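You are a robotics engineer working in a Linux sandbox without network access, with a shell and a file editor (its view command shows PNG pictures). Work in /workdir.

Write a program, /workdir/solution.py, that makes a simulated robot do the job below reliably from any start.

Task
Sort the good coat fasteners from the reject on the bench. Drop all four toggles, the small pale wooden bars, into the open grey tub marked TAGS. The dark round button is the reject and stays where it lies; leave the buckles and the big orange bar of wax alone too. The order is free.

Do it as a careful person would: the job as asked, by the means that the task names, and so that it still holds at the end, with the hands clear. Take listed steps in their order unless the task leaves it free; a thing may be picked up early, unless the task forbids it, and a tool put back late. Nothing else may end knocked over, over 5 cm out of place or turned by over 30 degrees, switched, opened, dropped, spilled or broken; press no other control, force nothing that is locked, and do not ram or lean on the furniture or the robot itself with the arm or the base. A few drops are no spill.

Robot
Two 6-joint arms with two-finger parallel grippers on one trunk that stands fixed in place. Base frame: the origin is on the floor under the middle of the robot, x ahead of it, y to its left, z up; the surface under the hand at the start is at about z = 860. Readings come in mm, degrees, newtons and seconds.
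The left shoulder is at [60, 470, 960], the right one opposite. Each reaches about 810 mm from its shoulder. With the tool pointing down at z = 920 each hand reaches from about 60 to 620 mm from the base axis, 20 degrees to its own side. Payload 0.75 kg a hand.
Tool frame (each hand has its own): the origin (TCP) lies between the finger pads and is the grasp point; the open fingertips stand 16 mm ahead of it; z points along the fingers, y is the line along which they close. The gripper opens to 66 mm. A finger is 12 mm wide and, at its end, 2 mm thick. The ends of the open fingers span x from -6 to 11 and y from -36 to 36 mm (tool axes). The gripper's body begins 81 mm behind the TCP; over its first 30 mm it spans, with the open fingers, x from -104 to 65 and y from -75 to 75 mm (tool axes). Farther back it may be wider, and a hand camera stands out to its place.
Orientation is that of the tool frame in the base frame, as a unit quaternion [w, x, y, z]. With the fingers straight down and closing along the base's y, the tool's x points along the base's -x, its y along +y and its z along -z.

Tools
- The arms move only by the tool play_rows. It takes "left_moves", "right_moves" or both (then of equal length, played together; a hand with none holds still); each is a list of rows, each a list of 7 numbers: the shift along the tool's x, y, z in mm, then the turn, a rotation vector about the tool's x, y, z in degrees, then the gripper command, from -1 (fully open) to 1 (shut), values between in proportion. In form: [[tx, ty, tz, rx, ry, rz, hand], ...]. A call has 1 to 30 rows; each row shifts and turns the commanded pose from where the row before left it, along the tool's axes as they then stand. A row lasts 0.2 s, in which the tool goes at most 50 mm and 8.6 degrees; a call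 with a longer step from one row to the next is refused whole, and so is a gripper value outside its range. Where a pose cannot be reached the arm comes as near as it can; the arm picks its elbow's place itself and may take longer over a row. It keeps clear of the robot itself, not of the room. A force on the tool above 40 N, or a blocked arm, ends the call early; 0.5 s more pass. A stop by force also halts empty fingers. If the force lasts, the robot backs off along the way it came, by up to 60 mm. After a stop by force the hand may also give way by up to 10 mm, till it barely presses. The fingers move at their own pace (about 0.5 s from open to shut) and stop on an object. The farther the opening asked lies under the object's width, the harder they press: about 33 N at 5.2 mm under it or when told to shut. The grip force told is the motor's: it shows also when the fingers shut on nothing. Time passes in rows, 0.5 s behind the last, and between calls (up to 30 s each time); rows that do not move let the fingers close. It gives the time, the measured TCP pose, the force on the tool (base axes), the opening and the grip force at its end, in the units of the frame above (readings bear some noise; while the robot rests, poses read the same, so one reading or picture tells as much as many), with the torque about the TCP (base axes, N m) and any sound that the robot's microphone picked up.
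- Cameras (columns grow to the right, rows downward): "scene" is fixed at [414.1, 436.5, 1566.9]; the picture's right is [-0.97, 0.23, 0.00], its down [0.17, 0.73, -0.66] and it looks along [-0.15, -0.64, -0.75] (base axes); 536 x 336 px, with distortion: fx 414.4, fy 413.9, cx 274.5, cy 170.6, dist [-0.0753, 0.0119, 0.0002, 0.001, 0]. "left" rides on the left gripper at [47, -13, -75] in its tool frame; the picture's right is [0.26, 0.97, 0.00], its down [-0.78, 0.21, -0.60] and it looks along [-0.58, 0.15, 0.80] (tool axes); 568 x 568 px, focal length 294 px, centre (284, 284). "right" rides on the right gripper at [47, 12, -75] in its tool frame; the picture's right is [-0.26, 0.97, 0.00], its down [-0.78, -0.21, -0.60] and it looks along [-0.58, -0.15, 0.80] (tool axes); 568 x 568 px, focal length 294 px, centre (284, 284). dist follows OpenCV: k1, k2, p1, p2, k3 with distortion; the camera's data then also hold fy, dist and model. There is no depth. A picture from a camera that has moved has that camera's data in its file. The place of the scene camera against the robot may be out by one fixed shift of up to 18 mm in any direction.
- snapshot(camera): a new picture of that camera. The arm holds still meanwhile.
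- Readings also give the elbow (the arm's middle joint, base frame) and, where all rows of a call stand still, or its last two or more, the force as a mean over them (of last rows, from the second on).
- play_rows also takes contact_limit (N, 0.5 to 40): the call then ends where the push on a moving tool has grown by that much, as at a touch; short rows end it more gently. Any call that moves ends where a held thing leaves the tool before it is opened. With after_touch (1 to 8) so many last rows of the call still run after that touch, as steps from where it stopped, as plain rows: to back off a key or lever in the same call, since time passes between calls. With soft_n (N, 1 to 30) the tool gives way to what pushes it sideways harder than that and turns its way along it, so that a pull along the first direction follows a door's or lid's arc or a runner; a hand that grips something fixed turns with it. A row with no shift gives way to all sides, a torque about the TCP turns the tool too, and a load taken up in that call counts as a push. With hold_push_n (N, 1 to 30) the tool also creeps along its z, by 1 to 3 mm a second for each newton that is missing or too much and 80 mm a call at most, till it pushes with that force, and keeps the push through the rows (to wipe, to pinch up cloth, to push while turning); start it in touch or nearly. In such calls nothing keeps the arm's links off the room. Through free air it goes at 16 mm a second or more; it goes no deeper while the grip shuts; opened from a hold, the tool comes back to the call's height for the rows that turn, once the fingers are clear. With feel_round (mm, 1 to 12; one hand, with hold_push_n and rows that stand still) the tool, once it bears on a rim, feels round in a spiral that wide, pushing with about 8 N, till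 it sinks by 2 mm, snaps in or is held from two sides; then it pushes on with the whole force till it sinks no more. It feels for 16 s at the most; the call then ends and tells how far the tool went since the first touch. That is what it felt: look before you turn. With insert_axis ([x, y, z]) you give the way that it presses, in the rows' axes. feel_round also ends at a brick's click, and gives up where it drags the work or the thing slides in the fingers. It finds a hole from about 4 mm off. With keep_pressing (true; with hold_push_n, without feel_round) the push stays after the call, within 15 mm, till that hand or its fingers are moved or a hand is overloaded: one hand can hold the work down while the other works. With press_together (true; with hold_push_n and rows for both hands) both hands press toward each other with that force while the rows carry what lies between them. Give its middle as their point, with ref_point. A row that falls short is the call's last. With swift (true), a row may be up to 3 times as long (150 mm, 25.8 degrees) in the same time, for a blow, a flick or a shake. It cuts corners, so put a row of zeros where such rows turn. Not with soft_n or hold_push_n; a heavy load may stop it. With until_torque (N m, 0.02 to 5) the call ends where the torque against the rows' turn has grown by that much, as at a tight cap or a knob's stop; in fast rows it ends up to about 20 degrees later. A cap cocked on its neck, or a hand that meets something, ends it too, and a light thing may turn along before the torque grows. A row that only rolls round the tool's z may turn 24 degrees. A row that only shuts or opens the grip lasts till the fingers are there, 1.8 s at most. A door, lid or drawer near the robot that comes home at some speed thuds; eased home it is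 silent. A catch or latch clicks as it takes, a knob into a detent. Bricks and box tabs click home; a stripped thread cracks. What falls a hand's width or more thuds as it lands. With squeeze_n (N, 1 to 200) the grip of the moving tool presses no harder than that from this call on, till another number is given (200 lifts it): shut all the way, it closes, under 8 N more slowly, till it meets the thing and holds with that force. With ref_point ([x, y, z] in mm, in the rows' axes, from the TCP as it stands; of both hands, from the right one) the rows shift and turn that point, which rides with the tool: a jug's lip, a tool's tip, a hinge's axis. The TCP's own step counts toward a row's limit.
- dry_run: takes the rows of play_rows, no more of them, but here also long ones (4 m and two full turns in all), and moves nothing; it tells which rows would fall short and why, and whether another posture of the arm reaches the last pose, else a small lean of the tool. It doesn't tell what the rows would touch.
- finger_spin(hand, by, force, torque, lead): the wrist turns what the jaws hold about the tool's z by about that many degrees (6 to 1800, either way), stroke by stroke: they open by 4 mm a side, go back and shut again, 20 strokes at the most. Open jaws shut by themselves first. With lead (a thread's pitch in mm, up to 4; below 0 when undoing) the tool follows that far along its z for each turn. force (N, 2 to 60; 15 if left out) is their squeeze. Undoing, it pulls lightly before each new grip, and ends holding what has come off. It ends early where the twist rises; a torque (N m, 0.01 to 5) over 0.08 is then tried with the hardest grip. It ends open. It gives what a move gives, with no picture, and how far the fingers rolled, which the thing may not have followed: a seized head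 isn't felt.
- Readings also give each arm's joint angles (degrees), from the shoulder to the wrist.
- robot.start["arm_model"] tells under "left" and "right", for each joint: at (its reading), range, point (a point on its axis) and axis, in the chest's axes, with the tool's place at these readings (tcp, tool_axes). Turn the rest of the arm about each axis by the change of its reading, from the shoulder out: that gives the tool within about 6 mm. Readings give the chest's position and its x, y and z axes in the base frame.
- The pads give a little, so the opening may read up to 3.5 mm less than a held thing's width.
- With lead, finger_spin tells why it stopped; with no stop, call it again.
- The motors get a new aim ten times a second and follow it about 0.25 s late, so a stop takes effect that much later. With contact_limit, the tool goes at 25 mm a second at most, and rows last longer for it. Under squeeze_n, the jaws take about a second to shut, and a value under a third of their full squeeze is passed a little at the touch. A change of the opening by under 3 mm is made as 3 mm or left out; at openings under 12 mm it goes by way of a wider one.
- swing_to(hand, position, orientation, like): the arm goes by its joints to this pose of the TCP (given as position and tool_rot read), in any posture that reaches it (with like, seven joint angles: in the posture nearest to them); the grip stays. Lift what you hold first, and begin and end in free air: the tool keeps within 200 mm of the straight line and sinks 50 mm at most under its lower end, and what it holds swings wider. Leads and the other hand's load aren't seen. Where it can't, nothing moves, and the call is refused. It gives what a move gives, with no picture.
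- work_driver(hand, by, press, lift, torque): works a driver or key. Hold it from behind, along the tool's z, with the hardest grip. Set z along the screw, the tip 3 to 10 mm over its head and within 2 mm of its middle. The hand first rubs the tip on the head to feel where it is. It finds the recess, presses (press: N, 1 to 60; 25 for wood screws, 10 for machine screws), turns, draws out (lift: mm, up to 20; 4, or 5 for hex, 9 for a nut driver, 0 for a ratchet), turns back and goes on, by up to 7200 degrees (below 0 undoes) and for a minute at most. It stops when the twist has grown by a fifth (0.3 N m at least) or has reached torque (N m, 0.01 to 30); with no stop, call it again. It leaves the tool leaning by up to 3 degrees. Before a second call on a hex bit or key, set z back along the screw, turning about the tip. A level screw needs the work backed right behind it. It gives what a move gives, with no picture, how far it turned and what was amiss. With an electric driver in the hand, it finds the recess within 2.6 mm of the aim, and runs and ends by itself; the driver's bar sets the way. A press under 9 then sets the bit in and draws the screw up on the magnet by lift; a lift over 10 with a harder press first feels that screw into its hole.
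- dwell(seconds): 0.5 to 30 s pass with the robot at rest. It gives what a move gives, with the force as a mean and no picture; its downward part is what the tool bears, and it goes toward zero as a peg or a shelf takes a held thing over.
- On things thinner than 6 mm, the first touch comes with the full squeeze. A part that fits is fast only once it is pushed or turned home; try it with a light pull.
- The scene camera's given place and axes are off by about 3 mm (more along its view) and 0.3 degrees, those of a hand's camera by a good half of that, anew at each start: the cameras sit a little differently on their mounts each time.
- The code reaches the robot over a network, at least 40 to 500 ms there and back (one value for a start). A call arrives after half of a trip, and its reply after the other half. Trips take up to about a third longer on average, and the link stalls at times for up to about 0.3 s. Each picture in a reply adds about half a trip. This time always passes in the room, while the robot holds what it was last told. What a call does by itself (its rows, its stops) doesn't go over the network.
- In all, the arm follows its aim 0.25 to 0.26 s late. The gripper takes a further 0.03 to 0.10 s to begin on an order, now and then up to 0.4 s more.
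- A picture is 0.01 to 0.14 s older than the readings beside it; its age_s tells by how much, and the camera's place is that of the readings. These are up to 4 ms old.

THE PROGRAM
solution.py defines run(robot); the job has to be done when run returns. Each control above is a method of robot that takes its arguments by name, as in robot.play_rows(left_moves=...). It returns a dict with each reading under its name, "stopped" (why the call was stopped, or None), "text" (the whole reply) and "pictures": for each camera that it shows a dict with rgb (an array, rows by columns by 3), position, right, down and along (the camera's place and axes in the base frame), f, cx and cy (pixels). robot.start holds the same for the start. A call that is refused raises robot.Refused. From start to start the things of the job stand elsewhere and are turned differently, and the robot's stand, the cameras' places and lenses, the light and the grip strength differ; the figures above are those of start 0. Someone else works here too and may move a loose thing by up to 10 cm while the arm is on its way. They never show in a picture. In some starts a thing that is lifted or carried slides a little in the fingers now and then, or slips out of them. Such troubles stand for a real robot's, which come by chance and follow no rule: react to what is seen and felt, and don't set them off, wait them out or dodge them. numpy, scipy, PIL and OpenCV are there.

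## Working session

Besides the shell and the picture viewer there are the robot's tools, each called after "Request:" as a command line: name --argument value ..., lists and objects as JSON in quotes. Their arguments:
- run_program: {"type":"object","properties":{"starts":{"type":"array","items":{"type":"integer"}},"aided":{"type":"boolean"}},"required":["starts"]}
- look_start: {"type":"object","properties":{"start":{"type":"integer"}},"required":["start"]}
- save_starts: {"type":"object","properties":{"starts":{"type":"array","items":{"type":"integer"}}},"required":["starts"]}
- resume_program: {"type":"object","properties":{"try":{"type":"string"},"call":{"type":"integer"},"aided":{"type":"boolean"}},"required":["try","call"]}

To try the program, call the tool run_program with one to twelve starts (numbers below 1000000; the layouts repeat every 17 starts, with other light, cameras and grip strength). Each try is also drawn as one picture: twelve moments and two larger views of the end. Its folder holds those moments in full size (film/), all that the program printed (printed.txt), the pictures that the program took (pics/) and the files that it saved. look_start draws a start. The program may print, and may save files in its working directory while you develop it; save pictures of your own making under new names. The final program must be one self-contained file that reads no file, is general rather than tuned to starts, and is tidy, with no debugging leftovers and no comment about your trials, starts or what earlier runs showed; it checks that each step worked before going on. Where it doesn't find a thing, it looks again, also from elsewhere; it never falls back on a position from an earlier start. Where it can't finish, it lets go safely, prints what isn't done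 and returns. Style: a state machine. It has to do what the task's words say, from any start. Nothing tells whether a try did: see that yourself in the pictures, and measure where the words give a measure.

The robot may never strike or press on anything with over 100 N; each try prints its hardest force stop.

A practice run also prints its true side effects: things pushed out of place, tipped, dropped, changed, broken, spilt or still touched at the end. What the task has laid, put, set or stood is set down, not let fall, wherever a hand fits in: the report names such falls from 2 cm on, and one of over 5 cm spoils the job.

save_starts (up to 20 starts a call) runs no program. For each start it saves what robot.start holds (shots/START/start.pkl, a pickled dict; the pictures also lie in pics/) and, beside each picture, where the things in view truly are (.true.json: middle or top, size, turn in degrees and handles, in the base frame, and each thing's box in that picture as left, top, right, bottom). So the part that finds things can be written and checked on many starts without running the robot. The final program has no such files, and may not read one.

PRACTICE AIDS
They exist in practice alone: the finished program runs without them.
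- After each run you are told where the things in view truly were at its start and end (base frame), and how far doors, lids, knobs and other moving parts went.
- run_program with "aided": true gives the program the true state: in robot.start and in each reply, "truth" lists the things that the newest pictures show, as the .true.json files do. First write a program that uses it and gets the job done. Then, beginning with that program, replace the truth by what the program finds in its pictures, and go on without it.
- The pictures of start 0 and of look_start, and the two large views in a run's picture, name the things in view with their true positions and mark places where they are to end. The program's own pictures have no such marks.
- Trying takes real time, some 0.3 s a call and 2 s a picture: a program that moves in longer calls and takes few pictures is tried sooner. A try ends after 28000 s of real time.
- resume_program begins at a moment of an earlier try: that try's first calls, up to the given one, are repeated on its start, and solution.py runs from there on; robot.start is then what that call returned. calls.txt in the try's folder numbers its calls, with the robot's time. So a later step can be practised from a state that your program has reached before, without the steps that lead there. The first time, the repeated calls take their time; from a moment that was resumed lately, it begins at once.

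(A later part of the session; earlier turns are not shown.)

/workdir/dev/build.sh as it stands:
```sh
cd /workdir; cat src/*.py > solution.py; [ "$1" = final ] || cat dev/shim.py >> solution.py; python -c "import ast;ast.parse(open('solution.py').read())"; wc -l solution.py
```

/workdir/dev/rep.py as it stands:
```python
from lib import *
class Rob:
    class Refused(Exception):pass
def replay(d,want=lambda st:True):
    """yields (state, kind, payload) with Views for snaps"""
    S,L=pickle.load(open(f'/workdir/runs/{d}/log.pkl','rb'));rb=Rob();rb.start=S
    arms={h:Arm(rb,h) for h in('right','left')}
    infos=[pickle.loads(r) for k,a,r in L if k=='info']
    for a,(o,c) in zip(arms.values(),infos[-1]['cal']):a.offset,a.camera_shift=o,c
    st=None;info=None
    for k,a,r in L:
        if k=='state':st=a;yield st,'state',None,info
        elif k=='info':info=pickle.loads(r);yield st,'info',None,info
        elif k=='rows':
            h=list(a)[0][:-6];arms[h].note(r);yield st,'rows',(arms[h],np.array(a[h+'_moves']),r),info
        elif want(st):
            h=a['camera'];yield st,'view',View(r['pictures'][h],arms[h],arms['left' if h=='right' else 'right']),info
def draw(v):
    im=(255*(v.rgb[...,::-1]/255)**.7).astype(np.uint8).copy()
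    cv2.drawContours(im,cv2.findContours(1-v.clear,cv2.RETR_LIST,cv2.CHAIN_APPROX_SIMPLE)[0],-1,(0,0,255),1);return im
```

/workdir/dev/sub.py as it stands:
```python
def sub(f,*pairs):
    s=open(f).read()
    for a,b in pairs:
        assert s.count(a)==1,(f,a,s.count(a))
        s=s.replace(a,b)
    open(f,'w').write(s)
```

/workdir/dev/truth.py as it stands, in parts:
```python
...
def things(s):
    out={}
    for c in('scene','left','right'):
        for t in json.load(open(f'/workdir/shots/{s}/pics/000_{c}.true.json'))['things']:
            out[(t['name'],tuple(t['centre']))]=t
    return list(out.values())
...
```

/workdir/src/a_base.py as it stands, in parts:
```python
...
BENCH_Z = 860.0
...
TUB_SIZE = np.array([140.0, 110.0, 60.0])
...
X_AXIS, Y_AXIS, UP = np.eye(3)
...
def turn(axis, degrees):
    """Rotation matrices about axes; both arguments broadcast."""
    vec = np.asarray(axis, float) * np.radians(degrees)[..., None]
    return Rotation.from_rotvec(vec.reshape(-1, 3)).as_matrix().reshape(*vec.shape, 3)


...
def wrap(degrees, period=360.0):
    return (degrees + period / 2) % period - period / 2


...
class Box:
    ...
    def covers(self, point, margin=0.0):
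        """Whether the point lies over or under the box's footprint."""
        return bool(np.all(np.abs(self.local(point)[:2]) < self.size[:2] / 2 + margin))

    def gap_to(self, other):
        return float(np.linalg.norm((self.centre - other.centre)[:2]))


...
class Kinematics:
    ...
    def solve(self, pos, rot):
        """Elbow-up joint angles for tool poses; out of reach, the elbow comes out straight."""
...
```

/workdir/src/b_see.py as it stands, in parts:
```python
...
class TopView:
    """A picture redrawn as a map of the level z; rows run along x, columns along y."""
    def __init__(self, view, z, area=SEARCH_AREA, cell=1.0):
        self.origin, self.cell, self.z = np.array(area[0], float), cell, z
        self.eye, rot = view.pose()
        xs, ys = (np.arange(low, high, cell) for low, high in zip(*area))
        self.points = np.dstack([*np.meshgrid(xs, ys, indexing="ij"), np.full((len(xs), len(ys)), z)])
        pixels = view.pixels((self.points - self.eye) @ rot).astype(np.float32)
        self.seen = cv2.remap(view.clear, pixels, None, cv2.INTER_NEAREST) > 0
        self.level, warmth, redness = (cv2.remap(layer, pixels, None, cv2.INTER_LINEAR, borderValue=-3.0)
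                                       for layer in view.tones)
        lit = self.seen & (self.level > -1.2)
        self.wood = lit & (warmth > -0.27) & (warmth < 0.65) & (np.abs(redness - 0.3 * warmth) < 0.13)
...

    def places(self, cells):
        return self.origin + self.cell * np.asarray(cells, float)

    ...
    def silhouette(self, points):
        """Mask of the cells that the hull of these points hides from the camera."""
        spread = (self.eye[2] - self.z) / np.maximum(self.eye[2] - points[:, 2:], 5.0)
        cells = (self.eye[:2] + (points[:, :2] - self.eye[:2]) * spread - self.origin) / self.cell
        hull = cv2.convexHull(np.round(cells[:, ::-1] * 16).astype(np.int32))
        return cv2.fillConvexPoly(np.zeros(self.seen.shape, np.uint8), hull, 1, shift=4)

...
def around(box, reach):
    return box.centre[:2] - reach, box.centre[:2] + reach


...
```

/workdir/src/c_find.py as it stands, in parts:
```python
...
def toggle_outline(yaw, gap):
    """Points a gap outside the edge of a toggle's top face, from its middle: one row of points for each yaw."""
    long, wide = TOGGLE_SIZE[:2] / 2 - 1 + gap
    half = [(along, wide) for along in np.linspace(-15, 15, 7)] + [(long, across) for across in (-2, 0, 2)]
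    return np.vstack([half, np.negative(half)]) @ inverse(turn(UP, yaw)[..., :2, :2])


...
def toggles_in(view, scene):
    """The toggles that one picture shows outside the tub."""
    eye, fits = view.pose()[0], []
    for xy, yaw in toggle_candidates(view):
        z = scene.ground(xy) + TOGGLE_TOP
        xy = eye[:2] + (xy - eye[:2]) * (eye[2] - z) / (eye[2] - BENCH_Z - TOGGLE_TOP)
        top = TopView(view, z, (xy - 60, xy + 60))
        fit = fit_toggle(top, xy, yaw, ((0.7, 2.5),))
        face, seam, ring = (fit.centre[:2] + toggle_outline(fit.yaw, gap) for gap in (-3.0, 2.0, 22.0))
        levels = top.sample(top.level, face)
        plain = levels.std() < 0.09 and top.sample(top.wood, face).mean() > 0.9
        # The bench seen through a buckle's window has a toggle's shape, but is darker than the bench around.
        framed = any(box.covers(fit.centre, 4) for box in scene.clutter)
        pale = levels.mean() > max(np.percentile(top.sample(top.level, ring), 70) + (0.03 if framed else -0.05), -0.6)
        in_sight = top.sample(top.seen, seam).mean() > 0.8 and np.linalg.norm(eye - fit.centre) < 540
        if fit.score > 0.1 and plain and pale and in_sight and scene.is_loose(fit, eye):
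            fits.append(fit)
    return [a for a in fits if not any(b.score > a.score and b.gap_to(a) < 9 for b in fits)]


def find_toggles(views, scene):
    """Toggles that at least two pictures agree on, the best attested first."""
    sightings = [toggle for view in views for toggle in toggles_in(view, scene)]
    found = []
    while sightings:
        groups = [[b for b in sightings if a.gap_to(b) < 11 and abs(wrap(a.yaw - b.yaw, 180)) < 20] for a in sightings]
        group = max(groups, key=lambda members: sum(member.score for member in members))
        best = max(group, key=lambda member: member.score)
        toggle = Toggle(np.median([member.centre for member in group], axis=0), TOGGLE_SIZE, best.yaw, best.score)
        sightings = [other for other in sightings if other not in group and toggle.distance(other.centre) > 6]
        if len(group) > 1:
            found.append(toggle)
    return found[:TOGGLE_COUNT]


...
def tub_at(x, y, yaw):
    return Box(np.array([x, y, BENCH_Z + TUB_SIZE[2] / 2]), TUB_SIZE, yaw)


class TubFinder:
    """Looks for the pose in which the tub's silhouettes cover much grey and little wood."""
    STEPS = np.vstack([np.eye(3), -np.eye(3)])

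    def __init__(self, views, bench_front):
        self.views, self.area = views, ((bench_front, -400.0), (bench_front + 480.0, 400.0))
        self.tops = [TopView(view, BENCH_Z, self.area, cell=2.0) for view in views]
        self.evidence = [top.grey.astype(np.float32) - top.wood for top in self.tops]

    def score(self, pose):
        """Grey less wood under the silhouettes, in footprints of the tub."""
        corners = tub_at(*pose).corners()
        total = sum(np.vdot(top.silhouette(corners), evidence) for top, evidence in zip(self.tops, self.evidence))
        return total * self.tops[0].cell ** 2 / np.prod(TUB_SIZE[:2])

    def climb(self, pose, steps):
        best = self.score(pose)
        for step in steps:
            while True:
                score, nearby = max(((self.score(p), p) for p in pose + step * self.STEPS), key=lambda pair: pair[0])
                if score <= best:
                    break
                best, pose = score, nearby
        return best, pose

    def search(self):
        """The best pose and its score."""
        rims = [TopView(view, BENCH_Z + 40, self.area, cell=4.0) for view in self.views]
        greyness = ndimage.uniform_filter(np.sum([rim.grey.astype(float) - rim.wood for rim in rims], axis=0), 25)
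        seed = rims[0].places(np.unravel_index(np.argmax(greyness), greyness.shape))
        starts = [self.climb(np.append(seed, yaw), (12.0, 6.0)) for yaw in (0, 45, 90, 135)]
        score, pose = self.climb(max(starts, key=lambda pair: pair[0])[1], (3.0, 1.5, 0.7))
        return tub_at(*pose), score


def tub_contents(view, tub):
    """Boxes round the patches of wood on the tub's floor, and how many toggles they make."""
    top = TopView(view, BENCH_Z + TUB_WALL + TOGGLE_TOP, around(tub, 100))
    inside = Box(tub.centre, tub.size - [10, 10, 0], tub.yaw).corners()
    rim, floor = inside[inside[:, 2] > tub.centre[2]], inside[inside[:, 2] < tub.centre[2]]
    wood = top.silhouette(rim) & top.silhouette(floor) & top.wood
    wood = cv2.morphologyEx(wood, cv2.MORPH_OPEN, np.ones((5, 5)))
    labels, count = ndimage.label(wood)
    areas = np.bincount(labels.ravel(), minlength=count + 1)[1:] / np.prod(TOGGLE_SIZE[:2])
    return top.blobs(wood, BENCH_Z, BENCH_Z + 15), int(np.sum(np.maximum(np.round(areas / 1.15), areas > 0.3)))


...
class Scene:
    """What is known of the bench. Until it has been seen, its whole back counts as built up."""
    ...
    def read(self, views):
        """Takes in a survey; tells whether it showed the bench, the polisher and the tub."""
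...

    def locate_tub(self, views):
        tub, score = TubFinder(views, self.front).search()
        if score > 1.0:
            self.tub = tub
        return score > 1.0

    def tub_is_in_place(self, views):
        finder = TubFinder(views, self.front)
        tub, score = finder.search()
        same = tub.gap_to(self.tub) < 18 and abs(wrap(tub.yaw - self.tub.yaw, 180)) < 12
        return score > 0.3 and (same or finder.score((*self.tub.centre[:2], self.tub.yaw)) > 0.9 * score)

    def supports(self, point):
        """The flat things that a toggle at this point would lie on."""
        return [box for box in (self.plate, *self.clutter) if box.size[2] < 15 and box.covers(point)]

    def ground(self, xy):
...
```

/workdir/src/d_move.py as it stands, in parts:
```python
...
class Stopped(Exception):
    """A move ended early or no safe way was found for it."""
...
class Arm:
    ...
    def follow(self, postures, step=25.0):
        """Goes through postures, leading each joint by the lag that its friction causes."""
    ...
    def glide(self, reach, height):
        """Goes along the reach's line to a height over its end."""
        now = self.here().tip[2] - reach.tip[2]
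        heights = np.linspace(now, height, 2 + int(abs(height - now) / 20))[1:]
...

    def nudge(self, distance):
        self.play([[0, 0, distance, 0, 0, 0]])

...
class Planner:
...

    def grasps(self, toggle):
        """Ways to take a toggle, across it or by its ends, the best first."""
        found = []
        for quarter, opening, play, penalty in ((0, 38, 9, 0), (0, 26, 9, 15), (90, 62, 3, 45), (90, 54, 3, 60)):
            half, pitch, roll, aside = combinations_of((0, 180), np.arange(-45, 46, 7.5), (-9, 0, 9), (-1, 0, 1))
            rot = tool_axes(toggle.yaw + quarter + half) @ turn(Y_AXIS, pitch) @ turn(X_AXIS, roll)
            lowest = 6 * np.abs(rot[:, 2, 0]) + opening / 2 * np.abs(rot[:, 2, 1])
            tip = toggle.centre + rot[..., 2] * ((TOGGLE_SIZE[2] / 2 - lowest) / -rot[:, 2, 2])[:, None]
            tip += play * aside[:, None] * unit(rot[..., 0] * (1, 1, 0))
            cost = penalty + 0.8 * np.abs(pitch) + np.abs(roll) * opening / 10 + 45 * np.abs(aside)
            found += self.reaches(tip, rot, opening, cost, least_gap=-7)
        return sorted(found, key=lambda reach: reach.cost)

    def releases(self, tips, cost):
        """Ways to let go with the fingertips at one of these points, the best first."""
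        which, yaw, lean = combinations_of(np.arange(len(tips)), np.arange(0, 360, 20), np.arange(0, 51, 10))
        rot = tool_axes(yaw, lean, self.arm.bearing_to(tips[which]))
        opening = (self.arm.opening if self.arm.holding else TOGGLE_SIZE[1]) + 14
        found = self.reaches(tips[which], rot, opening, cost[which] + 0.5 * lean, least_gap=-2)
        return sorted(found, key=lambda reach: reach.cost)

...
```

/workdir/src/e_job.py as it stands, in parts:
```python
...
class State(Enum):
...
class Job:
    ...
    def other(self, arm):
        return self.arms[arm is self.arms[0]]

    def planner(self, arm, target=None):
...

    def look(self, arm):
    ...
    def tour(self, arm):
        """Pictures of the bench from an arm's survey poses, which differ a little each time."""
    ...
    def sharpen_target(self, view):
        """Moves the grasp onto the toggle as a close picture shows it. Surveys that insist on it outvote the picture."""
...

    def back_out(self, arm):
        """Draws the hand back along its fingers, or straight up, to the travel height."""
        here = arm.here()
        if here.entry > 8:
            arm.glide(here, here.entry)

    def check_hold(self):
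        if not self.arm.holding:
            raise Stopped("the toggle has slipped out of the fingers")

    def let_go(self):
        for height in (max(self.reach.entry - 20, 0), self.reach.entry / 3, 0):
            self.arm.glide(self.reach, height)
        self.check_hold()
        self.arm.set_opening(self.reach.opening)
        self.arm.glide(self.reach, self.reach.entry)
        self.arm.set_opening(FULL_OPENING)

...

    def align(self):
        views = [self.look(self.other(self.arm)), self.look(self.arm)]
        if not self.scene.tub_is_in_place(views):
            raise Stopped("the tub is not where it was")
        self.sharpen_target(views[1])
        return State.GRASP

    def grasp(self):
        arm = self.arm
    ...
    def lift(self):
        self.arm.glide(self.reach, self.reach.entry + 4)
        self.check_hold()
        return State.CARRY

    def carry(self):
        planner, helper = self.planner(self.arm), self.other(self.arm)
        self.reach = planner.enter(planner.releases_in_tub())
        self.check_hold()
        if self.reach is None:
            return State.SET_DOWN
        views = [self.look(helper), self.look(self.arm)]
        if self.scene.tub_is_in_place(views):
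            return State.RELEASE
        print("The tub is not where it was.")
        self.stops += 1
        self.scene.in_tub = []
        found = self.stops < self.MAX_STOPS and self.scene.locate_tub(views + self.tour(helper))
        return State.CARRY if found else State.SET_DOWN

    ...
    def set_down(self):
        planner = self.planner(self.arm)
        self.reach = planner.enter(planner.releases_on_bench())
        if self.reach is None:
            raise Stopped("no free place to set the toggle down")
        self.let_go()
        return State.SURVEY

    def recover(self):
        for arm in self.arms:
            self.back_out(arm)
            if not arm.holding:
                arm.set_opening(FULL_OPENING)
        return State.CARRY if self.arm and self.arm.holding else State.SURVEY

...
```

View /workdir/dev/m1.png

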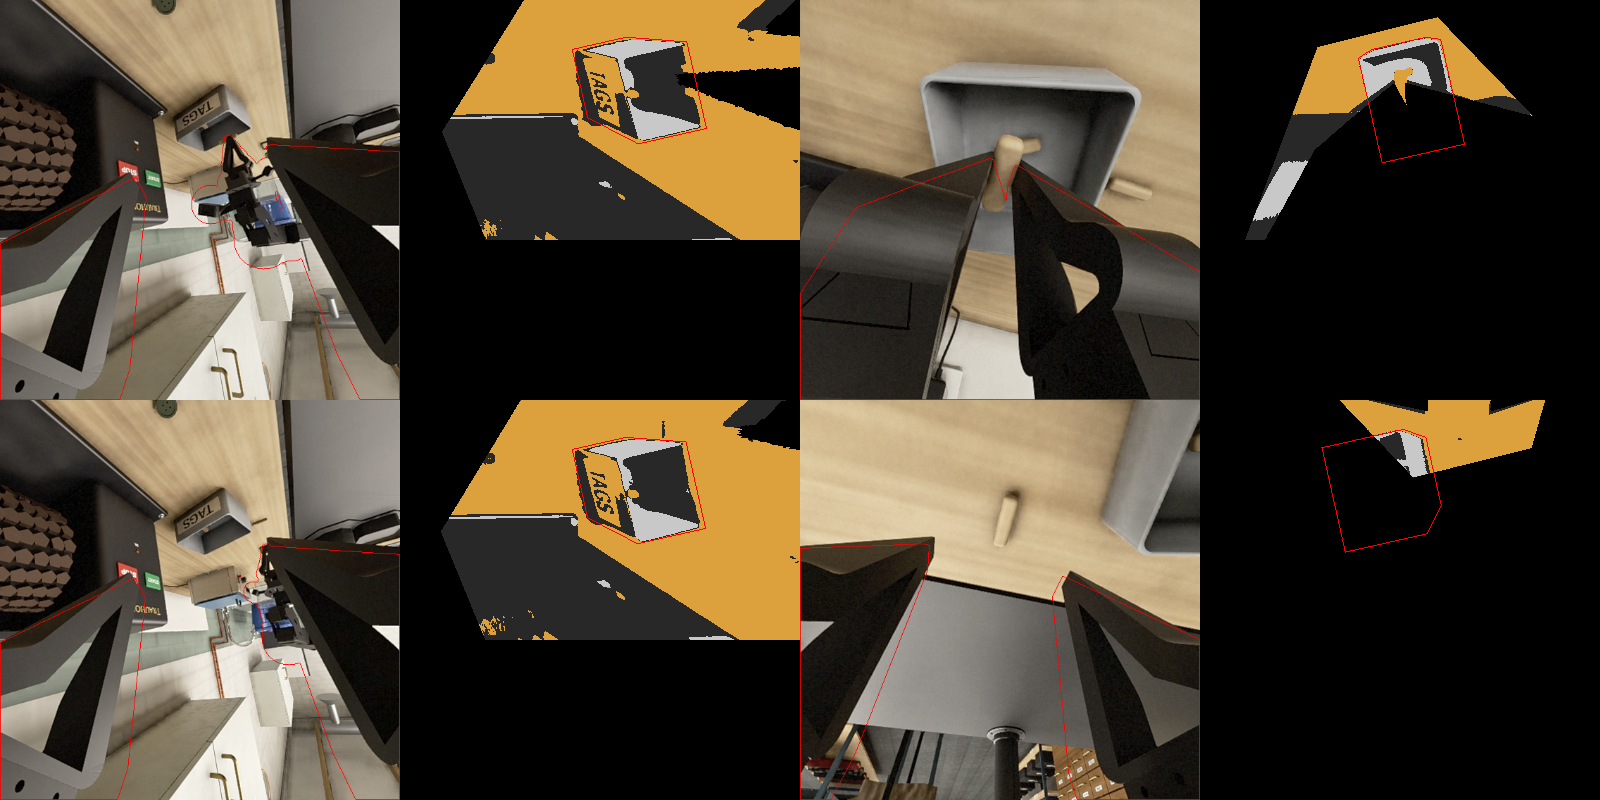

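```bash
cd /workdir; python - <<'E'
import sys;sys.path.insert(0,'dev')
from sub import sub
s=open('src/c_find.py').read()
a=s.index('class TubFinder');b=s.index('def tub_contents')
s=s[:a]+'''class TubFinder:
    """Looks for the pose in which the tub's silhouettes cover much grey and little bare bench."""
    STEPS = np.vstack([np.eye(3), -np.eye(3)])

    def __init__(self, views, scene):
        area = ((scene.front + 6, -400.0), (scene.front + 520, 400.0))
        self.tops, self.evidence = [TopView(view, BENCH_Z, area, cell=2.0) for view in views], []
        for top in self.tops:
            machines = np.any([top.silhouette(box.corners()) for box in (scene.plate, *scene.machines)], axis=0)
            grey = top.grey | (top.dark & ~machines)
            # The opening takes out the tub's label and the toggles in it, which have the bench's colour.
            bare = cv2.morphologyEx(top.wood.astype(np.uint8), cv2.MORPH_OPEN, np.ones((9, 9)))
            self.evidence.append(grey.astype(np.float32) - bare)

    def score(self, pose):
        """Grey less bare bench under the silhouettes, in footprints of the tub."""
        corners = tub_at(*pose).corners()
        total = sum(np.vdot(top.silhouette(corners), evidence) for top, evidence in zip(self.tops, self.evidence))
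        return total * self.tops[0].cell ** 2 / np.prod(TUB_SIZE[:2])

    def climb(self, pose, steps):
        best = self.score(pose)
        for step in steps:
            while True:
                score, nearby = max(((self.score(p), p) for p in pose + step * self.STEPS), key=lambda pair: pair[0])
                if score <= best:
                    break
                best, pose = score, nearby
        return best, pose

    def search(self):
        """The best pose and its score."""
        greyness = ndimage.uniform_filter(np.sum(self.evidence, axis=0), 55, mode="constant")
        seed = self.tops[0].places(np.unravel_index(np.argmax(greyness), greyness.shape))
        starts = [self.climb(np.append(seed, yaw), (12.0, 6.0)) for yaw in (0, 45, 90, 135)]
        score, pose = self.climb(max(starts, key=lambda pair: pair[0])[1], (3.0, 1.5, 0.7))
        return tub_at(*pose), score


def same_place(a, b):
    return a.gap_to(b) < 15 and abs(wrap(a.yaw - b.yaw, 180)) < 10


'''+s[b:]
a=s.index('    def locate_tub');b=s.index('    def supports')
s=s[:a]+'''    def locate_tub(self, views):
        """Tells whether the pictures show the tub. What lay in it is forgotten if it has moved."""
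        tub, score = TubFinder(views, self).search()
        if score < 2.0:
            return False
        if self.tub is None or not same_place(tub, self.tub):
            self.in_tub = []
        self.tub = tub
        return True

    def tub_seems_in_place(self, views):
        finder = TubFinder(views, self)
        tub, score = finder.search()
        return score > 0.4 and (same_place(tub, self.tub) or finder.score((*self.tub.centre[:2], self.tub.yaw)) > 0.93 * score)

'''+s[b:]
open('src/c_find.py','w').write(s)
sub('src/b_see.py',("        self.blue =","        self.dark = self.seen & ~lit & (warmth < -0.2)\n        self.blue ="))
sub('src/c_find.py',
('''        face, seam, ring = (fit.centre[:2] + toggle_outline(fit.yaw, gap) for gap in (-3.0, 2.0, 22.0))
''','''        # The bench seen through a buckle's window has a toggle's shape, but is darker than the bench beyond the buckle.
        framed = any(box.covers(fit.centre, 4) for box in scene.clutter)
        ring_gap, lead = (45.0, 0.03) if framed else (22.0, -0.05)
        face, seam, ring = (fit.centre[:2] + toggle_outline(fit.yaw, gap) for gap in (-3.0, 2.0, ring_gap))
'''),
('''        # The bench seen through a buckle's window has a toggle's shape, but is darker than the bench around.
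        framed = any(box.covers(fit.centre, 4) for box in scene.clutter)
''',''),("(0.03 if framed else -0.05)","lead"),("(xy - 60, xy + 60)","(xy - 85, xy + 85)"),
("if len(group) > 1:","if len(group) >= (4 if any(box.covers(toggle.centre, 4) for box in scene.clutter) else 2):"),
('"""Toggles that at least two pictures agree on, the best attested first."""','"""Toggles that several pictures agree on, the best attested first."""'))
s=open('src/e_job.py').read()
a=s.index('    def align');b=s.index('    def grasp')
s=s[:a]+'''    def align(self):
        view = self.look(self.arm)
        self.sharpen_target(view)
        if not self.tub_is_in_place(view):
            raise Stopped("the tub is not where it was")
        return State.GRASP

'''+s[b:]
a=s.index('        views = [self.look(helper), self.look(self.arm)]');b=s.index('    def release')
s=s[:a]+'''        if not self.tub_is_in_place(self.look(self.arm)):
            raise Stopped("the tub is not where it was")
        return State.RELEASE

'''+s[b:]
a=s.index('    def back_out');b=s.index('    def check_hold')
s=s[:a]+'''    def tub_is_in_place(self, close_view):
        """The idle hand has a look; in doubt it looks from all round and finds the tub anew."""
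        helper, before = self.other(self.arm), self.scene.tub
        views = [close_view, self.look(helper)]
        if self.scene.tub_seems_in_place(views):
            return True
        return self.scene.locate_tub(views + self.tour(helper)) and same_place(self.scene.tub, before)

'''+s[b:]
open('src/e_job.py','w').write(s)
sub('src/e_job.py',("planner, helper = self.planner(self.arm), self.other(self.arm)","planner = self.planner(self.arm)"),
("        self.arm.glide(self.reach, self.reach.entry)\n","        self.arm.back_out()\n"),
("        self.arm.glide(self.reach, self.reach.entry + 4)\n","        self.arm.back_out()\n"),
("            self.back_out(arm)\n            if not","            arm.back_out()\n            if not"),
("            self.back_out(arm)\n            arm.set","            arm.back_out()\n            arm.set"))
sub('src/d_move.py',("    def nudge(",'''    def back_out(self):
        """Rises a little, which the shoulder is slow to do, and then draws back along the fingers to travel height."""
        here = self.here()
        if here.entry > 8:
            raised = replace(here, tip=here.tip + min(here.entry, 16) * UP)
            self.follow([self.kin.solve(*raised.pose(0.0))], step=6.0)
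            self.glide(raised, raised.entry + 3)

    def nudge('''))
E
cat > dev/evtub.py <<'E'
"""tub checks and buckle hits on logged runs"""
from rep import *
import os
for d in sorted(os.listdir('runs')):
    if d[:3] not in sys.argv[1:] and d not in sys.argv[1:]:continue
    s=int(d.split('start')[1])%17;V=[];sc=None;out=[];ns=0
    tb=[t for t in things(s) if t['name']=='tag tub'][0];TT=[t for t in things(s) if t['name']=='toggle']
    for st,k,x,info in replay(d,lambda st:st in('align','carry') or (st=='survey' and ns==0)):
        if k=='state':V=[]
        if k=='view':V.append(x)
        if k=='info' and st=='survey' and ns==0:
            ns=1;sc=Scene();sc.read(V);e=np.mean([min((x.centre-t['centre'] for t in TT),key=np.linalg.norm) for x in sc.toggles],0)
            fp=sum(min(np.linalg.norm(f.centre-t['centre']) for t in TT)>14 for v in V for f in toggles_in(v,sc))
            hs=[TubFinder(W,sc).search() for W in (V[:9],V[9:])]
            out.append('n%d fp%d e%s %.0f half%s |'%(len(sc.toggles),fp,(sc.tub.centre-tb['centre']-e)[:2].round(),wrap(sc.tub.yaw-tb['yaw'],180),[(round(T.gap_to(sc.tub)),round(float(q))) for T,q in hs]))
        if k=='info' and st!='survey' and len(V)>=2 and len(out)<10:
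            F=TubFinder(V[:2],sc);T,q=F.search();t0=sc.tub;ok=sc.tub_seems_in_place(V[:2]);fooled=0
            for ang in (0,90,180,270):
                sc.tub=replace(t0,centre=t0.centre+turn(UP,ang)@[25,0,0]);fooled+=same_place(T,sc.tub) or F.score((*sc.tub.centre[:2],t0.yaw))>.93*q
            sc.tub=t0;out.append('%s%d/%.1f%s'%('' if ok else 'NO',T.gap_to(t0),q,'F'*fooled))
    print(d[4:],*out)
E
python dev/evtub.py 005 006 007
```

```text
start0 n4 fp0 e[ 3. -2.] 1 half[(1, 10), (0, 9)] | 3/2.5 1/3.7 3/3.2 1/3.7 4/4.3 1/2.2 6/3.2 1/3.4
start12 n4 fp0 e[ 1. -0.] -0 half[(5, 9), (1, 11)] | 4/3.9 1/3.5 4/3.2 6/4.1 2/2.3 5/2.2 2/1.4 1/2.5 2/2.0
start13 n4 fp0 e[ 7. -2.] -1 half[(0, 7), (0, 8)] | 13/2.5F 6/2.6 10/2.6 6/3.6 8/2.6 6/4.0 9/4.2 7/3.3 2/2.6
start15 n4 fp0 e[ 1. -1.] -0 half[(1, 11), (4, 6)] | 3/3.4 3/3.3 2/1.7 1/2.9 7/2.7 5/2.9 4/2.7 4/2.2 2/3.4
start2 n4 fp0 e[6. 0.] -1 half[(2, 8), (1, 9)] | 6/3.2 4/2.6 9/2.3 4/2.5 8/4.8 11/4.2F NO15/2.8F 13/3.6F
start7 n4 fp0 e[-0. -3.] -2 half[(1, 9), (4, 8)] | 3/2.6 1/1.3 0/2.3 6/3.4 4/4.4 2/2.5 2/3.0 2/3.7 0/4.2
start8 n4 fp0 e[4. 0.] 1 half[(4, 6), (0, 10)] | 3/1.9 3/2.9 2/2.2 3/3.1 2/4.4 3/3.6 5/4.3 NO25/1.4F NO27/0.5F
start18 n4 fp0 e[ 5. -0.] 1 half[(3, 6), (1, 10)] | 10/1.3 5/2.6 0/1.8 5/2.4 5/2.1 3/3.4 8/2.2 7/3.7
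start20 n4 fp1 e[ 5. -1.] 1 half[(6, 8), (2, 10)] | 2/4.3 7/2.4 7/1.7 4/2.5 4/4.5 9/3.6F 2/3.6 10/3.4F
start21 n4 fp0 e[ 3. -1.] 0 half[(4, 8), (4, 9)] | 2/2.9 2/3.7 5/4.7 2/4.0 191/1.2FFFF 3/1.9 190/1.7FFFF 7/1.5 7/1.5
start22 n4 fp0 e[ 4. -2.] -0 half[(7, 7), (4, 8)] | 7/2.5 3/3.8 4/2.0 3/2.7 4/1.7 4/3.5 14/2.5 2/4.1
start23 n4 fp0 e[-0. -2.] -0 half[(2, 5), (1, 6)] | 3/2.2 1/3.0 16/1.8 1/2.4 2/2.4 1/2.6 11/2.0 1/2.3
start26 n4 fp1 e[ 1. -0.] -0 half[(1, 9), (5, 10)] | 2/2.4 2/3.4 1/2.6 0/2.9 8/1.5 2/1.8 7/1.6 4/2.1
```

```bash
cd /workdir; python - <<'E'
import sys;sys.path.insert(0,'dev')
from sub import sub
sub('src/c_find.py',
("            grey = top.grey | (top.dark & ~machines)\n","            grey = top.grey + 0.5 * (top.dark & ~machines)\n"),
("        self.tops, self.evidence = [","        self.last = scene.tub\n        self.tops, self.evidence = ["),
('''        starts = [self.climb(np.append(seed, yaw), (12.0, 6.0)) for yaw in (0, 45, 90, 135)]
''','''        seeds = [np.append(seed, yaw) for yaw in (0, 45, 90, 135)]
        if self.last:
            seeds.append(np.append(self.last.centre[:2], self.last.yaw))
        starts = [self.climb(pose, (12.0, 6.0)) for pose in seeds]
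'''),
("        corners = tub_at(*pose).corners()\n","        corners = tub_at(*pose).corners()\n        corners[:, 2] = np.maximum(corners[:, 2], BENCH_Z + 8)  # the foot of the wall mirrors the bench\n"))
E
python dev/evtub.py 006 007 | cut -c1-150; bash dev/build.sh
```

```text
start12 n4 fp0 e[ 1. -0.] -1 half[(3, 8), (2, 10)] | 2/3.8 1/3.4 5/2.9 6/3.9 2/1.9 2/2.3 4/1.4 1/2.1 2/2.1
start13 n4 fp0 e[ 3. -2.] -0 half[(2, 7), (0, 8)] | 5/2.5 5/2.6 5/2.6 5/3.5 4/2.6 5/3.8 10/4.1 6/2.7 5/2.7
start15 n4 fp0 e[ 2. -1.] -1 half[(2, 10), (2, 6)] | 0/3.1 2/3.0 1/1.6 1/2.6 12/2.4F 10/2.8 8/2.7 10/2.2F 3/3.1
start2 n4 fp0 e[2. 0.] -0 half[(1, 8), (1, 9)] | 6/3.0 0/2.2 7/2.1 2/2.1 6/4.4 5/4.0 10/2.9 9/3.5
start7 n4 fp0 e[-1. -3.] -1 half[(1, 8), (2, 8)] | 7/2.5 5/1.0 1/1.8 5/3.1 6/4.4 8/2.4 9/3.0 4/3.4 1/4.0
start8 n4 fp0 e[ 3. -1.] 0 half[(0, 6), (1, 10)] | 5/1.9 2/2.8 0/2.0 2/3.0 2/4.4 3/3.6 6/4.1 NO18/1.5F 13/0.6F
start18 n4 fp0 e[2. 0.] 0 half[(0, 6), (0, 10)] | 8/1.3 7/2.2 4/1.4 4/1.9 3/2.2 0/3.4 7/2.2 5/3.6
start20 n4 fp1 e[ 3. -1.] 0 half[(4, 7), (2, 10)] | 1/4.2 5/2.2 6/1.3 2/2.1 4/4.5 6/3.5 2/3.4 7/3.3
start21 n4 fp0 e[ 2. -0.] 2 half[(2, 7), (2, 9)] | 0/2.8 0/3.5 3/4.4 0/3.7 8/2.8 4/1.3 6/4.8 9/1.1 9/1.1
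start22 n4 fp0 e[ 1. -3.] -0 half[(6, 6), (2, 8)] | 3/2.5 0/3.8 2/1.9 1/2.4 2/1.7 1/3.2 3/2.5 3/4.0
start23 n4 fp0 e[-1. -2.] -0 half[(1, 5), (1, 6)] | 2/2.2 1/2.9 6/1.6 2/2.2 6/2.4 0/2.6 9/1.7 0/2.0
start26 n4 fp1 e[ 0. -0.] 0 half[(1, 8), (2, 10)] | 2/2.4 1/3.3 1/2.4 0/2.8 10/1.2F 3/1.4 8/1.3 4/1.6
1180 solution.py
```

```bash
cd /workdir && wc -l src/*.py solution.py && cat src/a_base.py src/b_see.py
```

```text
   165 src/a_base.py
   151 src/b_see.py
   271 src/c_find.py
   282 src/d_move.py
   275 src/e_job.py
  1180 solution.py
  2324 total
"""Drops the four wooden toggles on the bench into the grey tub and leaves everything else alone.

The hand cameras survey the bench and, from the same pictures, measure the arms' joint offsets.
A state machine then fetches one toggle at a time along collision-checked paths, looks again
before every grasp and every release, and ends by counting the toggles in the tub.
Units are millimetres and degrees; poses are in the base frame.
"""
import itertools
from dataclasses import dataclass, replace
from enum import Enum, auto

import cv2
import numpy as np
from scipy import ndimage
from scipy.optimize import least_squares
from scipy.spatial.distance import cdist
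from scipy.spatial.transform import Rotation

BENCH_Z = 860.0
TOGGLE_COUNT = 4
TOGGLE_SIZE = np.array([40.0, 12.0, 10.0])
TOGGLE_TOP = 9.0
TUB_SIZE = np.array([140.0, 110.0, 60.0])
TUB_WALL = 3.0
CLEANER_HEIGHT = 117.0
FULL_OPENING = 66.0
TIP_REACH = 16.0
TRAVEL_Z = BENCH_Z + 88.0
HAND_CAMERA = np.array([47.0, 0.0, -75.0])
SEARCH_AREA = ((150.0, -480.0), (760.0, 480.0))

# Cross-sections of a finger: z in the tool's frame, half width along x, thickness along y.
FINGER = np.array([(15, 6, 2), (6, 8, 5), (-7, 12, 9), (-21, 16, 13), (-37, 21, 19), (-55, 28, 22), (-72, 24, 22)])
# Spheres round the rail, both cameras and the wrist: x, y, z in the tool's frame, and radius.
HAND = np.array([*((0, y, -96, 28) for y in (-62, -31, 0, 31, 62)), (20, 0, -110, 25), (53, -13, -84, 16),
                 (53, 13, -84, 16), (-45, 0, -115, 25), (-82, 0, -105, 32), (0, 0, -140, 38), (0, 0, -175, 40),
                 (0, 0, -205, 45)])

X_AXIS, Y_AXIS, UP = np.eye(3)
POINTING_DOWN = np.diag([-1.0, 1.0, -1.0])


# ---------------------------------------------------------------- geometry

def unit(v):
    v = np.asarray(v, float)
    return v / np.linalg.norm(v, axis=-1, keepdims=True)


def turn(axis, degrees):
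    """Rotation matrices about axes; both arguments broadcast."""
    vec = np.asarray(axis, float) * np.radians(degrees)[..., None]
    return Rotation.from_rotvec(vec.reshape(-1, 3)).as_matrix().reshape(*vec.shape, 3)


def apply(rot, v):
    return (rot @ np.asarray(v)[..., None])[..., 0]


def inverse(rot):
    return np.swapaxes(rot, -1, -2)


def angle_about(axis, a, b):
    """Degrees by which a must turn about axis to point like b."""
    return np.degrees(np.arctan2(np.cross(a, b) @ axis, np.sum(a * b, -1) - (a @ axis) * (b @ axis)))


def wrap(degrees, period=360.0):
    return (degrees + period / 2) % period - period / 2


def combinations_of(*values):
    """One array per argument, together running through all their combinations."""
    return [grid.ravel() for grid in np.meshgrid(*values, indexing="ij")]


def tool_axes(yaw, lean=0.0, toward=0.0):
    """The tool pointing down, turned by yaw, its fingers then swung by lean toward a compass angle."""
    return turn(turn(UP, toward)[..., 1], -np.asarray(lean)) @ turn(UP, yaw) @ POINTING_DOWN


@dataclass(eq=False)
class Box:
    """An upright box, turned about the vertical by yaw."""
    centre: np.ndarray
    size: np.ndarray
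    yaw: float = 0.0

    @classmethod
    def between(cls, low, high):
        return cls(np.add(low, high) / 2, np.subtract(high, low))

    def local(self, points):
        return (points - self.centre) @ turn(UP, self.yaw)

    def world(self, points):
        return points @ turn(UP, self.yaw).T + self.centre

    def corners(self):
        return self.world(np.array(list(itertools.product((-0.5, 0.5), repeat=3))) * self.size)

    def distance(self, points):
        """Signed distance to the surface."""
        beyond = np.abs(self.local(points)) - self.size / 2
        return np.linalg.norm(np.maximum(beyond, 0), axis=-1) + np.minimum(beyond.max(-1), 0)

    def covers(self, point, margin=0.0):
        """Whether the point lies over or under the box's footprint."""
        return bool(np.all(np.abs(self.local(point)[:2]) < self.size[:2] / 2 + margin))

    def gap_to(self, other):
        return float(np.linalg.norm((self.centre - other.centre)[:2]))


OVERHEAD = Box.between((460, -1000, BENCH_Z + 520), (1000, 1000, 2000))
LOW_ZONE = Box.between((0, -1000, 0), (1000, 1000, BENCH_Z + 68))


class Kinematics:
    """Forward and inverse kinematics of one arm with a spherical wrist."""
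    JOINTS = [0, 1, 3, 4, 5, 6]

    def __init__(self, model, chest, chest_axes):
        frame = np.array(chest_axes, float).T
        self.at = np.array(model["at"])[self.JOINTS]
        self.limits = np.array(model["range"])[self.JOINTS]
        self.points = np.array(model["point"])[self.JOINTS] @ frame.T + chest
        self.axes = unit(np.array(model["axis"])[self.JOINTS] @ frame.T)
        self.tcp = frame @ model["tcp"] + chest
        self.tool = Rotation.from_matrix(frame @ np.array(model["tool_axes"]).T).as_matrix()

    def forward(self, q):
        """The TCP, the tool's axes and the places of the six joints."""
        q = np.asarray(q, float)
        rot, shift, joints = np.eye(3), np.zeros(q.shape[:-1] + (3,)), []
        for j, (axis, point) in enumerate(zip(self.axes, self.points)):
            joints.append(apply(rot, point) + shift)
            rot = rot @ turn(axis, q[..., j] - self.at[j])
            shift = joints[-1] - apply(rot, point)
        return apply(rot, self.tcp) + shift, rot @ self.tool, np.stack(joints, -2)

    def solve(self, pos, rot):
        """Elbow-up joint angles for tool poses; out of reach, the elbow comes out straight."""
        shoulder, elbow, wrist = self.points[[1, 2, 4]]
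        upper, fore = elbow - shoulder, wrist - elbow
        a, b = np.linalg.norm(upper), np.linalg.norm(fore)
        goal = pos + apply(rot @ self.tool.T, wrist - self.tcp) - shoulder
        waist = angle_about(self.axes[0], wrist - shoulder, goal)
        cosine = np.clip((np.sum(goal ** 2, -1) - a * a - b * b) / (2 * a * b), -1, 1)
        bend = np.degrees(np.arccos(cosine)) - angle_about(self.axes[2], upper, fore)
        lift = angle_about(self.axes[1], upper + apply(turn(self.axes[2], bend), fore),
                           apply(turn(self.axes[0], -waist), goal))
        angles = [waist, lift, bend]
        rest = inverse(turn(self.axes[0], waist) @ turn(self.axes[1], lift) @ turn(self.axes[2], bend)) @ rot
        for axis, column in zip(self.axes[3:], (2, 2, 0)):
            angles.append(angle_about(axis, self.tool[:, column], rest[..., column]))
            rest = turn(axis, -angles[-1]) @ rest
        return wrap(np.stack(angles, -1) + self.at)

    def comfortable(self, q):
        """Whether postures keep off the joint limits, the straight elbow and the straight wrist."""
        low, high = self.limits[:, 0] + 7, self.limits[:, 1] - 7
        low[2], low[3], high[3], low[4] = 30, -85, 85, 15
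        return np.all((q > low) & (q < high), axis=-1)


# ---------------------------------------------------------------- pictures

class View:
    """A picture from a hand camera, placed with its arm's current calibration."""

    def __init__(self, picture, arm, other_arm):
        self.rgb, self.tones, self.arm = picture["rgb"], relative_tones(picture["rgb"]), arm
        self.reading = arm.reading.copy()
        self.focal = picture["f"]
        self.middle = np.array([picture["cx"], picture["cy"]]) - 0.5
        tcp, tool, _ = arm.kin.forward(self.reading)
        self.mount_pos = tool.T @ (picture["position"] - tcp)
        self.mount_rot = tool.T @ np.column_stack([picture["right"], picture["down"], picture["along"]])
        self.clear = np.ones(self.rgb.shape[:2], np.uint8)
        self.mask_fingers(arm.opening)
        self.mask_spheres(*other_arm.spheres(other_arm.joints, other_arm.opening))

    def pose(self):
        tcp, tool, _ = self.arm.kin.forward(self.reading + self.arm.offset)
        return tcp + tool @ (self.mount_pos + self.arm.camera_shift), tool @ self.mount_rot

    def pixels(self, rays):
        """The pixels that see rays given in the camera's axes."""
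        return np.clip(rays[..., :2] / np.maximum(rays[..., 2:], 1e-3) * self.focal + self.middle, -9999, 9999)

    def bearings(self, pixels):
        """The rays through pixels, in the camera's axes."""
        flat = (np.asarray(pixels, float) - self.middle) / self.focal
        return np.column_stack([flat, np.ones(len(flat))])

    def mask_fingers(self, opening):
        for side in (-1, 1):
            corners = np.array([(x, side * (opening / 2 + depth), z + 1) for z, half, thickness in FINGER
                                for x in (-half - 3, half - 2) for depth in (0, thickness)])
            outline = self.pixels((corners - self.mount_pos) @ self.mount_rot)
            cv2.fillConvexPoly(self.clear, cv2.convexHull(outline.astype(np.int32)), 0)

    def mask_spheres(self, centres, radii):
        eye, rot = self.pose()
        for ray, radius in zip((centres - eye) @ rot, radii):
            if ray[2] > 0.4 * np.linalg.norm(ray):
                size = self.focal * radius * np.linalg.norm(ray) / ray[2] ** 2
                cv2.circle(self.clear, self.pixels(ray).astype(int), int(size), 0, -1)


def tones(rgb):
    """Logarithmic brightness, red over blue, and red over green."""
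    red, green, blue = np.log(cv2.GaussianBlur(rgb.astype(np.float32), (0, 0), 0.7) + 4).transpose(2, 0, 1)
    return np.array([(red + green) / 2, red - blue, red - green])


def relative_tones(rgb):
    """Tones measured from those of the picture's bare wood, which takes out exposure and colour cast."""
    layers = tones(rgb)
    level, warmth, _ = sample = layers[:, ::4, ::4].reshape(3, -1)
    woody = (warmth > 0.35) & (warmth < 1.2) & (level > np.log(40))
    if woody.sum() < 200:
        return layers - np.float32([5.1, 0.6, 0.2])[:, None, None]
    woody &= level > np.percentile(level[woody], 90) - 0.5
    return layers - np.median(sample[:, woody], axis=1)[:, None, None]


class TopView:
    """A picture redrawn as a map of the level z; rows run along x, columns along y."""

    def __init__(self, view, z, area=SEARCH_AREA, cell=1.0):
        self.origin, self.cell, self.z = np.array(area[0], float), cell, z
        self.eye, rot = view.pose()
        xs, ys = (np.arange(low, high, cell) for low, high in zip(*area))
        self.points = np.dstack([*np.meshgrid(xs, ys, indexing="ij"), np.full((len(xs), len(ys)), z)])
        pixels = view.pixels((self.points - self.eye) @ rot).astype(np.float32)
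        self.seen = cv2.remap(view.clear, pixels, None, cv2.INTER_NEAREST) > 0
        self.level, warmth, redness = (cv2.remap(layer, pixels, None, cv2.INTER_LINEAR, borderValue=-3.0)
                                       for layer in view.tones)
        lit = self.seen & (self.level > -1.2)
        self.wood = lit & (warmth > -0.27) & (warmth < 0.65) & (np.abs(redness - 0.3 * warmth) < 0.13)
        self.grey = lit & (warmth < -0.33) & (warmth > -0.9)
        self.dark = self.seen & ~lit & (warmth < -0.2)
        self.blue = self.seen & (self.level > -1.8) & (warmth < -0.9) & (redness < -0.38)

    def places(self, cells):
        return self.origin + self.cell * np.asarray(cells, float)

    def sample(self, layer, xy):
        cells = np.moveaxis((xy - self.origin) / self.cell, -1, 0)
        return ndimage.map_coordinates(layer, cells, output=float, order=1)

    def silhouette(self, points):
        """Mask of the cells that the hull of these points hides from the camera."""
        spread = (self.eye[2] - self.z) / np.maximum(self.eye[2] - points[:, 2:], 5.0)
        cells = (self.eye[:2] + (points[:, :2] - self.eye[:2]) * spread - self.origin) / self.cell
        hull = cv2.convexHull(np.round(cells[:, ::-1] * 16).astype(np.int32))
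        return cv2.fillConvexPoly(np.zeros(self.seen.shape, np.uint8), hull, 1, shift=4)

    def blobs(self, mask, bottom, top):
        """An upright box round each connected patch of a mask."""
        boxes = []
        for outline in cv2.findContours(mask.astype(np.uint8), cv2.RETR_EXTERNAL, cv2.CHAIN_APPROX_SIMPLE)[0]:
            centre, size, yaw = cv2.minAreaRect(self.places(outline[:, 0, ::-1]).astype(np.float32))
            boxes.append(Box(np.array([*centre, (bottom + top) / 2]), np.array([*size, top - bottom]), yaw))
        return boxes


def around(box, reach):
    return box.centre[:2] - reach, box.centre[:2] + reach


# ---------------------------------------------------------------- self-calibration

def match_features(views):
    """SIFT matches between all pairs of views: the two views' indices and the two bearings."""
    sift, matcher = cv2.SIFT_create(nfeatures=900, contrastThreshold=0.015), cv2.BFMatcher()
    features = {}
    for i, view in enumerate(views):
        grey = (255 * (cv2.cvtColor(view.rgb, cv2.COLOR_RGB2GRAY) / 255) ** 0.7).astype(np.uint8)
        keys, descriptors = sift.detectAndCompute(grey, cv2.erode(view.clear, np.ones((21, 21))))
        if len(keys) > 10:
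            features[i] = view.bearings(np.array([key.pt for key in keys]) - 0.25), descriptors
    matches = []
    for (i, (rays_i, descriptors_i)), (j, (rays_j, descriptors_j)) in itertools.combinations(features.items(), 2):
        back = [match.trainIdx for match in matcher.match(descriptors_j, descriptors_i)]
        matches += [(i, j, rays_i[best.queryIdx], rays_j[best.trainIdx])
                    for best, second in matcher.knnMatch(descriptors_i, descriptors_j, k=2)
                    if best.distance < 0.75 * second.distance and back[best.trainIdx] == best.queryIdx]
    return [np.array(column) for column in zip(*matches)]


def calibrate(views, arms):
    """Sets the joint offsets and camera shifts that make matched rays meet; tells whether enough do."""
    first, second, bearing_a, bearing_b = match_features(views)
    spread = np.array([0.8, 0.6, 0.6, 3.0, 3.0, 3.0, 1.0, 1.0, 1.0])

    def misses(x):
        for arm, values in zip(arms, x.reshape(len(arms), -1) * spread):
            arm.offset, arm.camera_shift = values[:6], values[6:]
        pos, rot = map(np.array, zip(*(view.pose() for view in views)))
        a, b, base = apply(rot[first], bearing_a), apply(rot[second], bearing_b), pos[second] - pos[first]
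        across_a, across_b = np.cross(base, a), np.cross(base, b)
        return views[0].focal * np.sum(across_a * b, 1) / np.sqrt(np.sum(across_a ** 2 + across_b ** 2, 1) + 1e-9)

    def residuals(x, scale):
        miss = misses(x) / scale
        return np.concatenate([miss / np.sqrt(1 + miss ** 2), 1.5 * x])

    x = np.zeros(len(arms) * len(spread))
    for scale in (20.0, 5.0, 1.5):
        x = least_squares(residuals, x, args=(scale,), max_nfev=25, ftol=1e-6).x
    meeting = np.abs(misses(x)) < 2.0
    return meeting.sum() > 200 and meeting.mean() > 0.3
```

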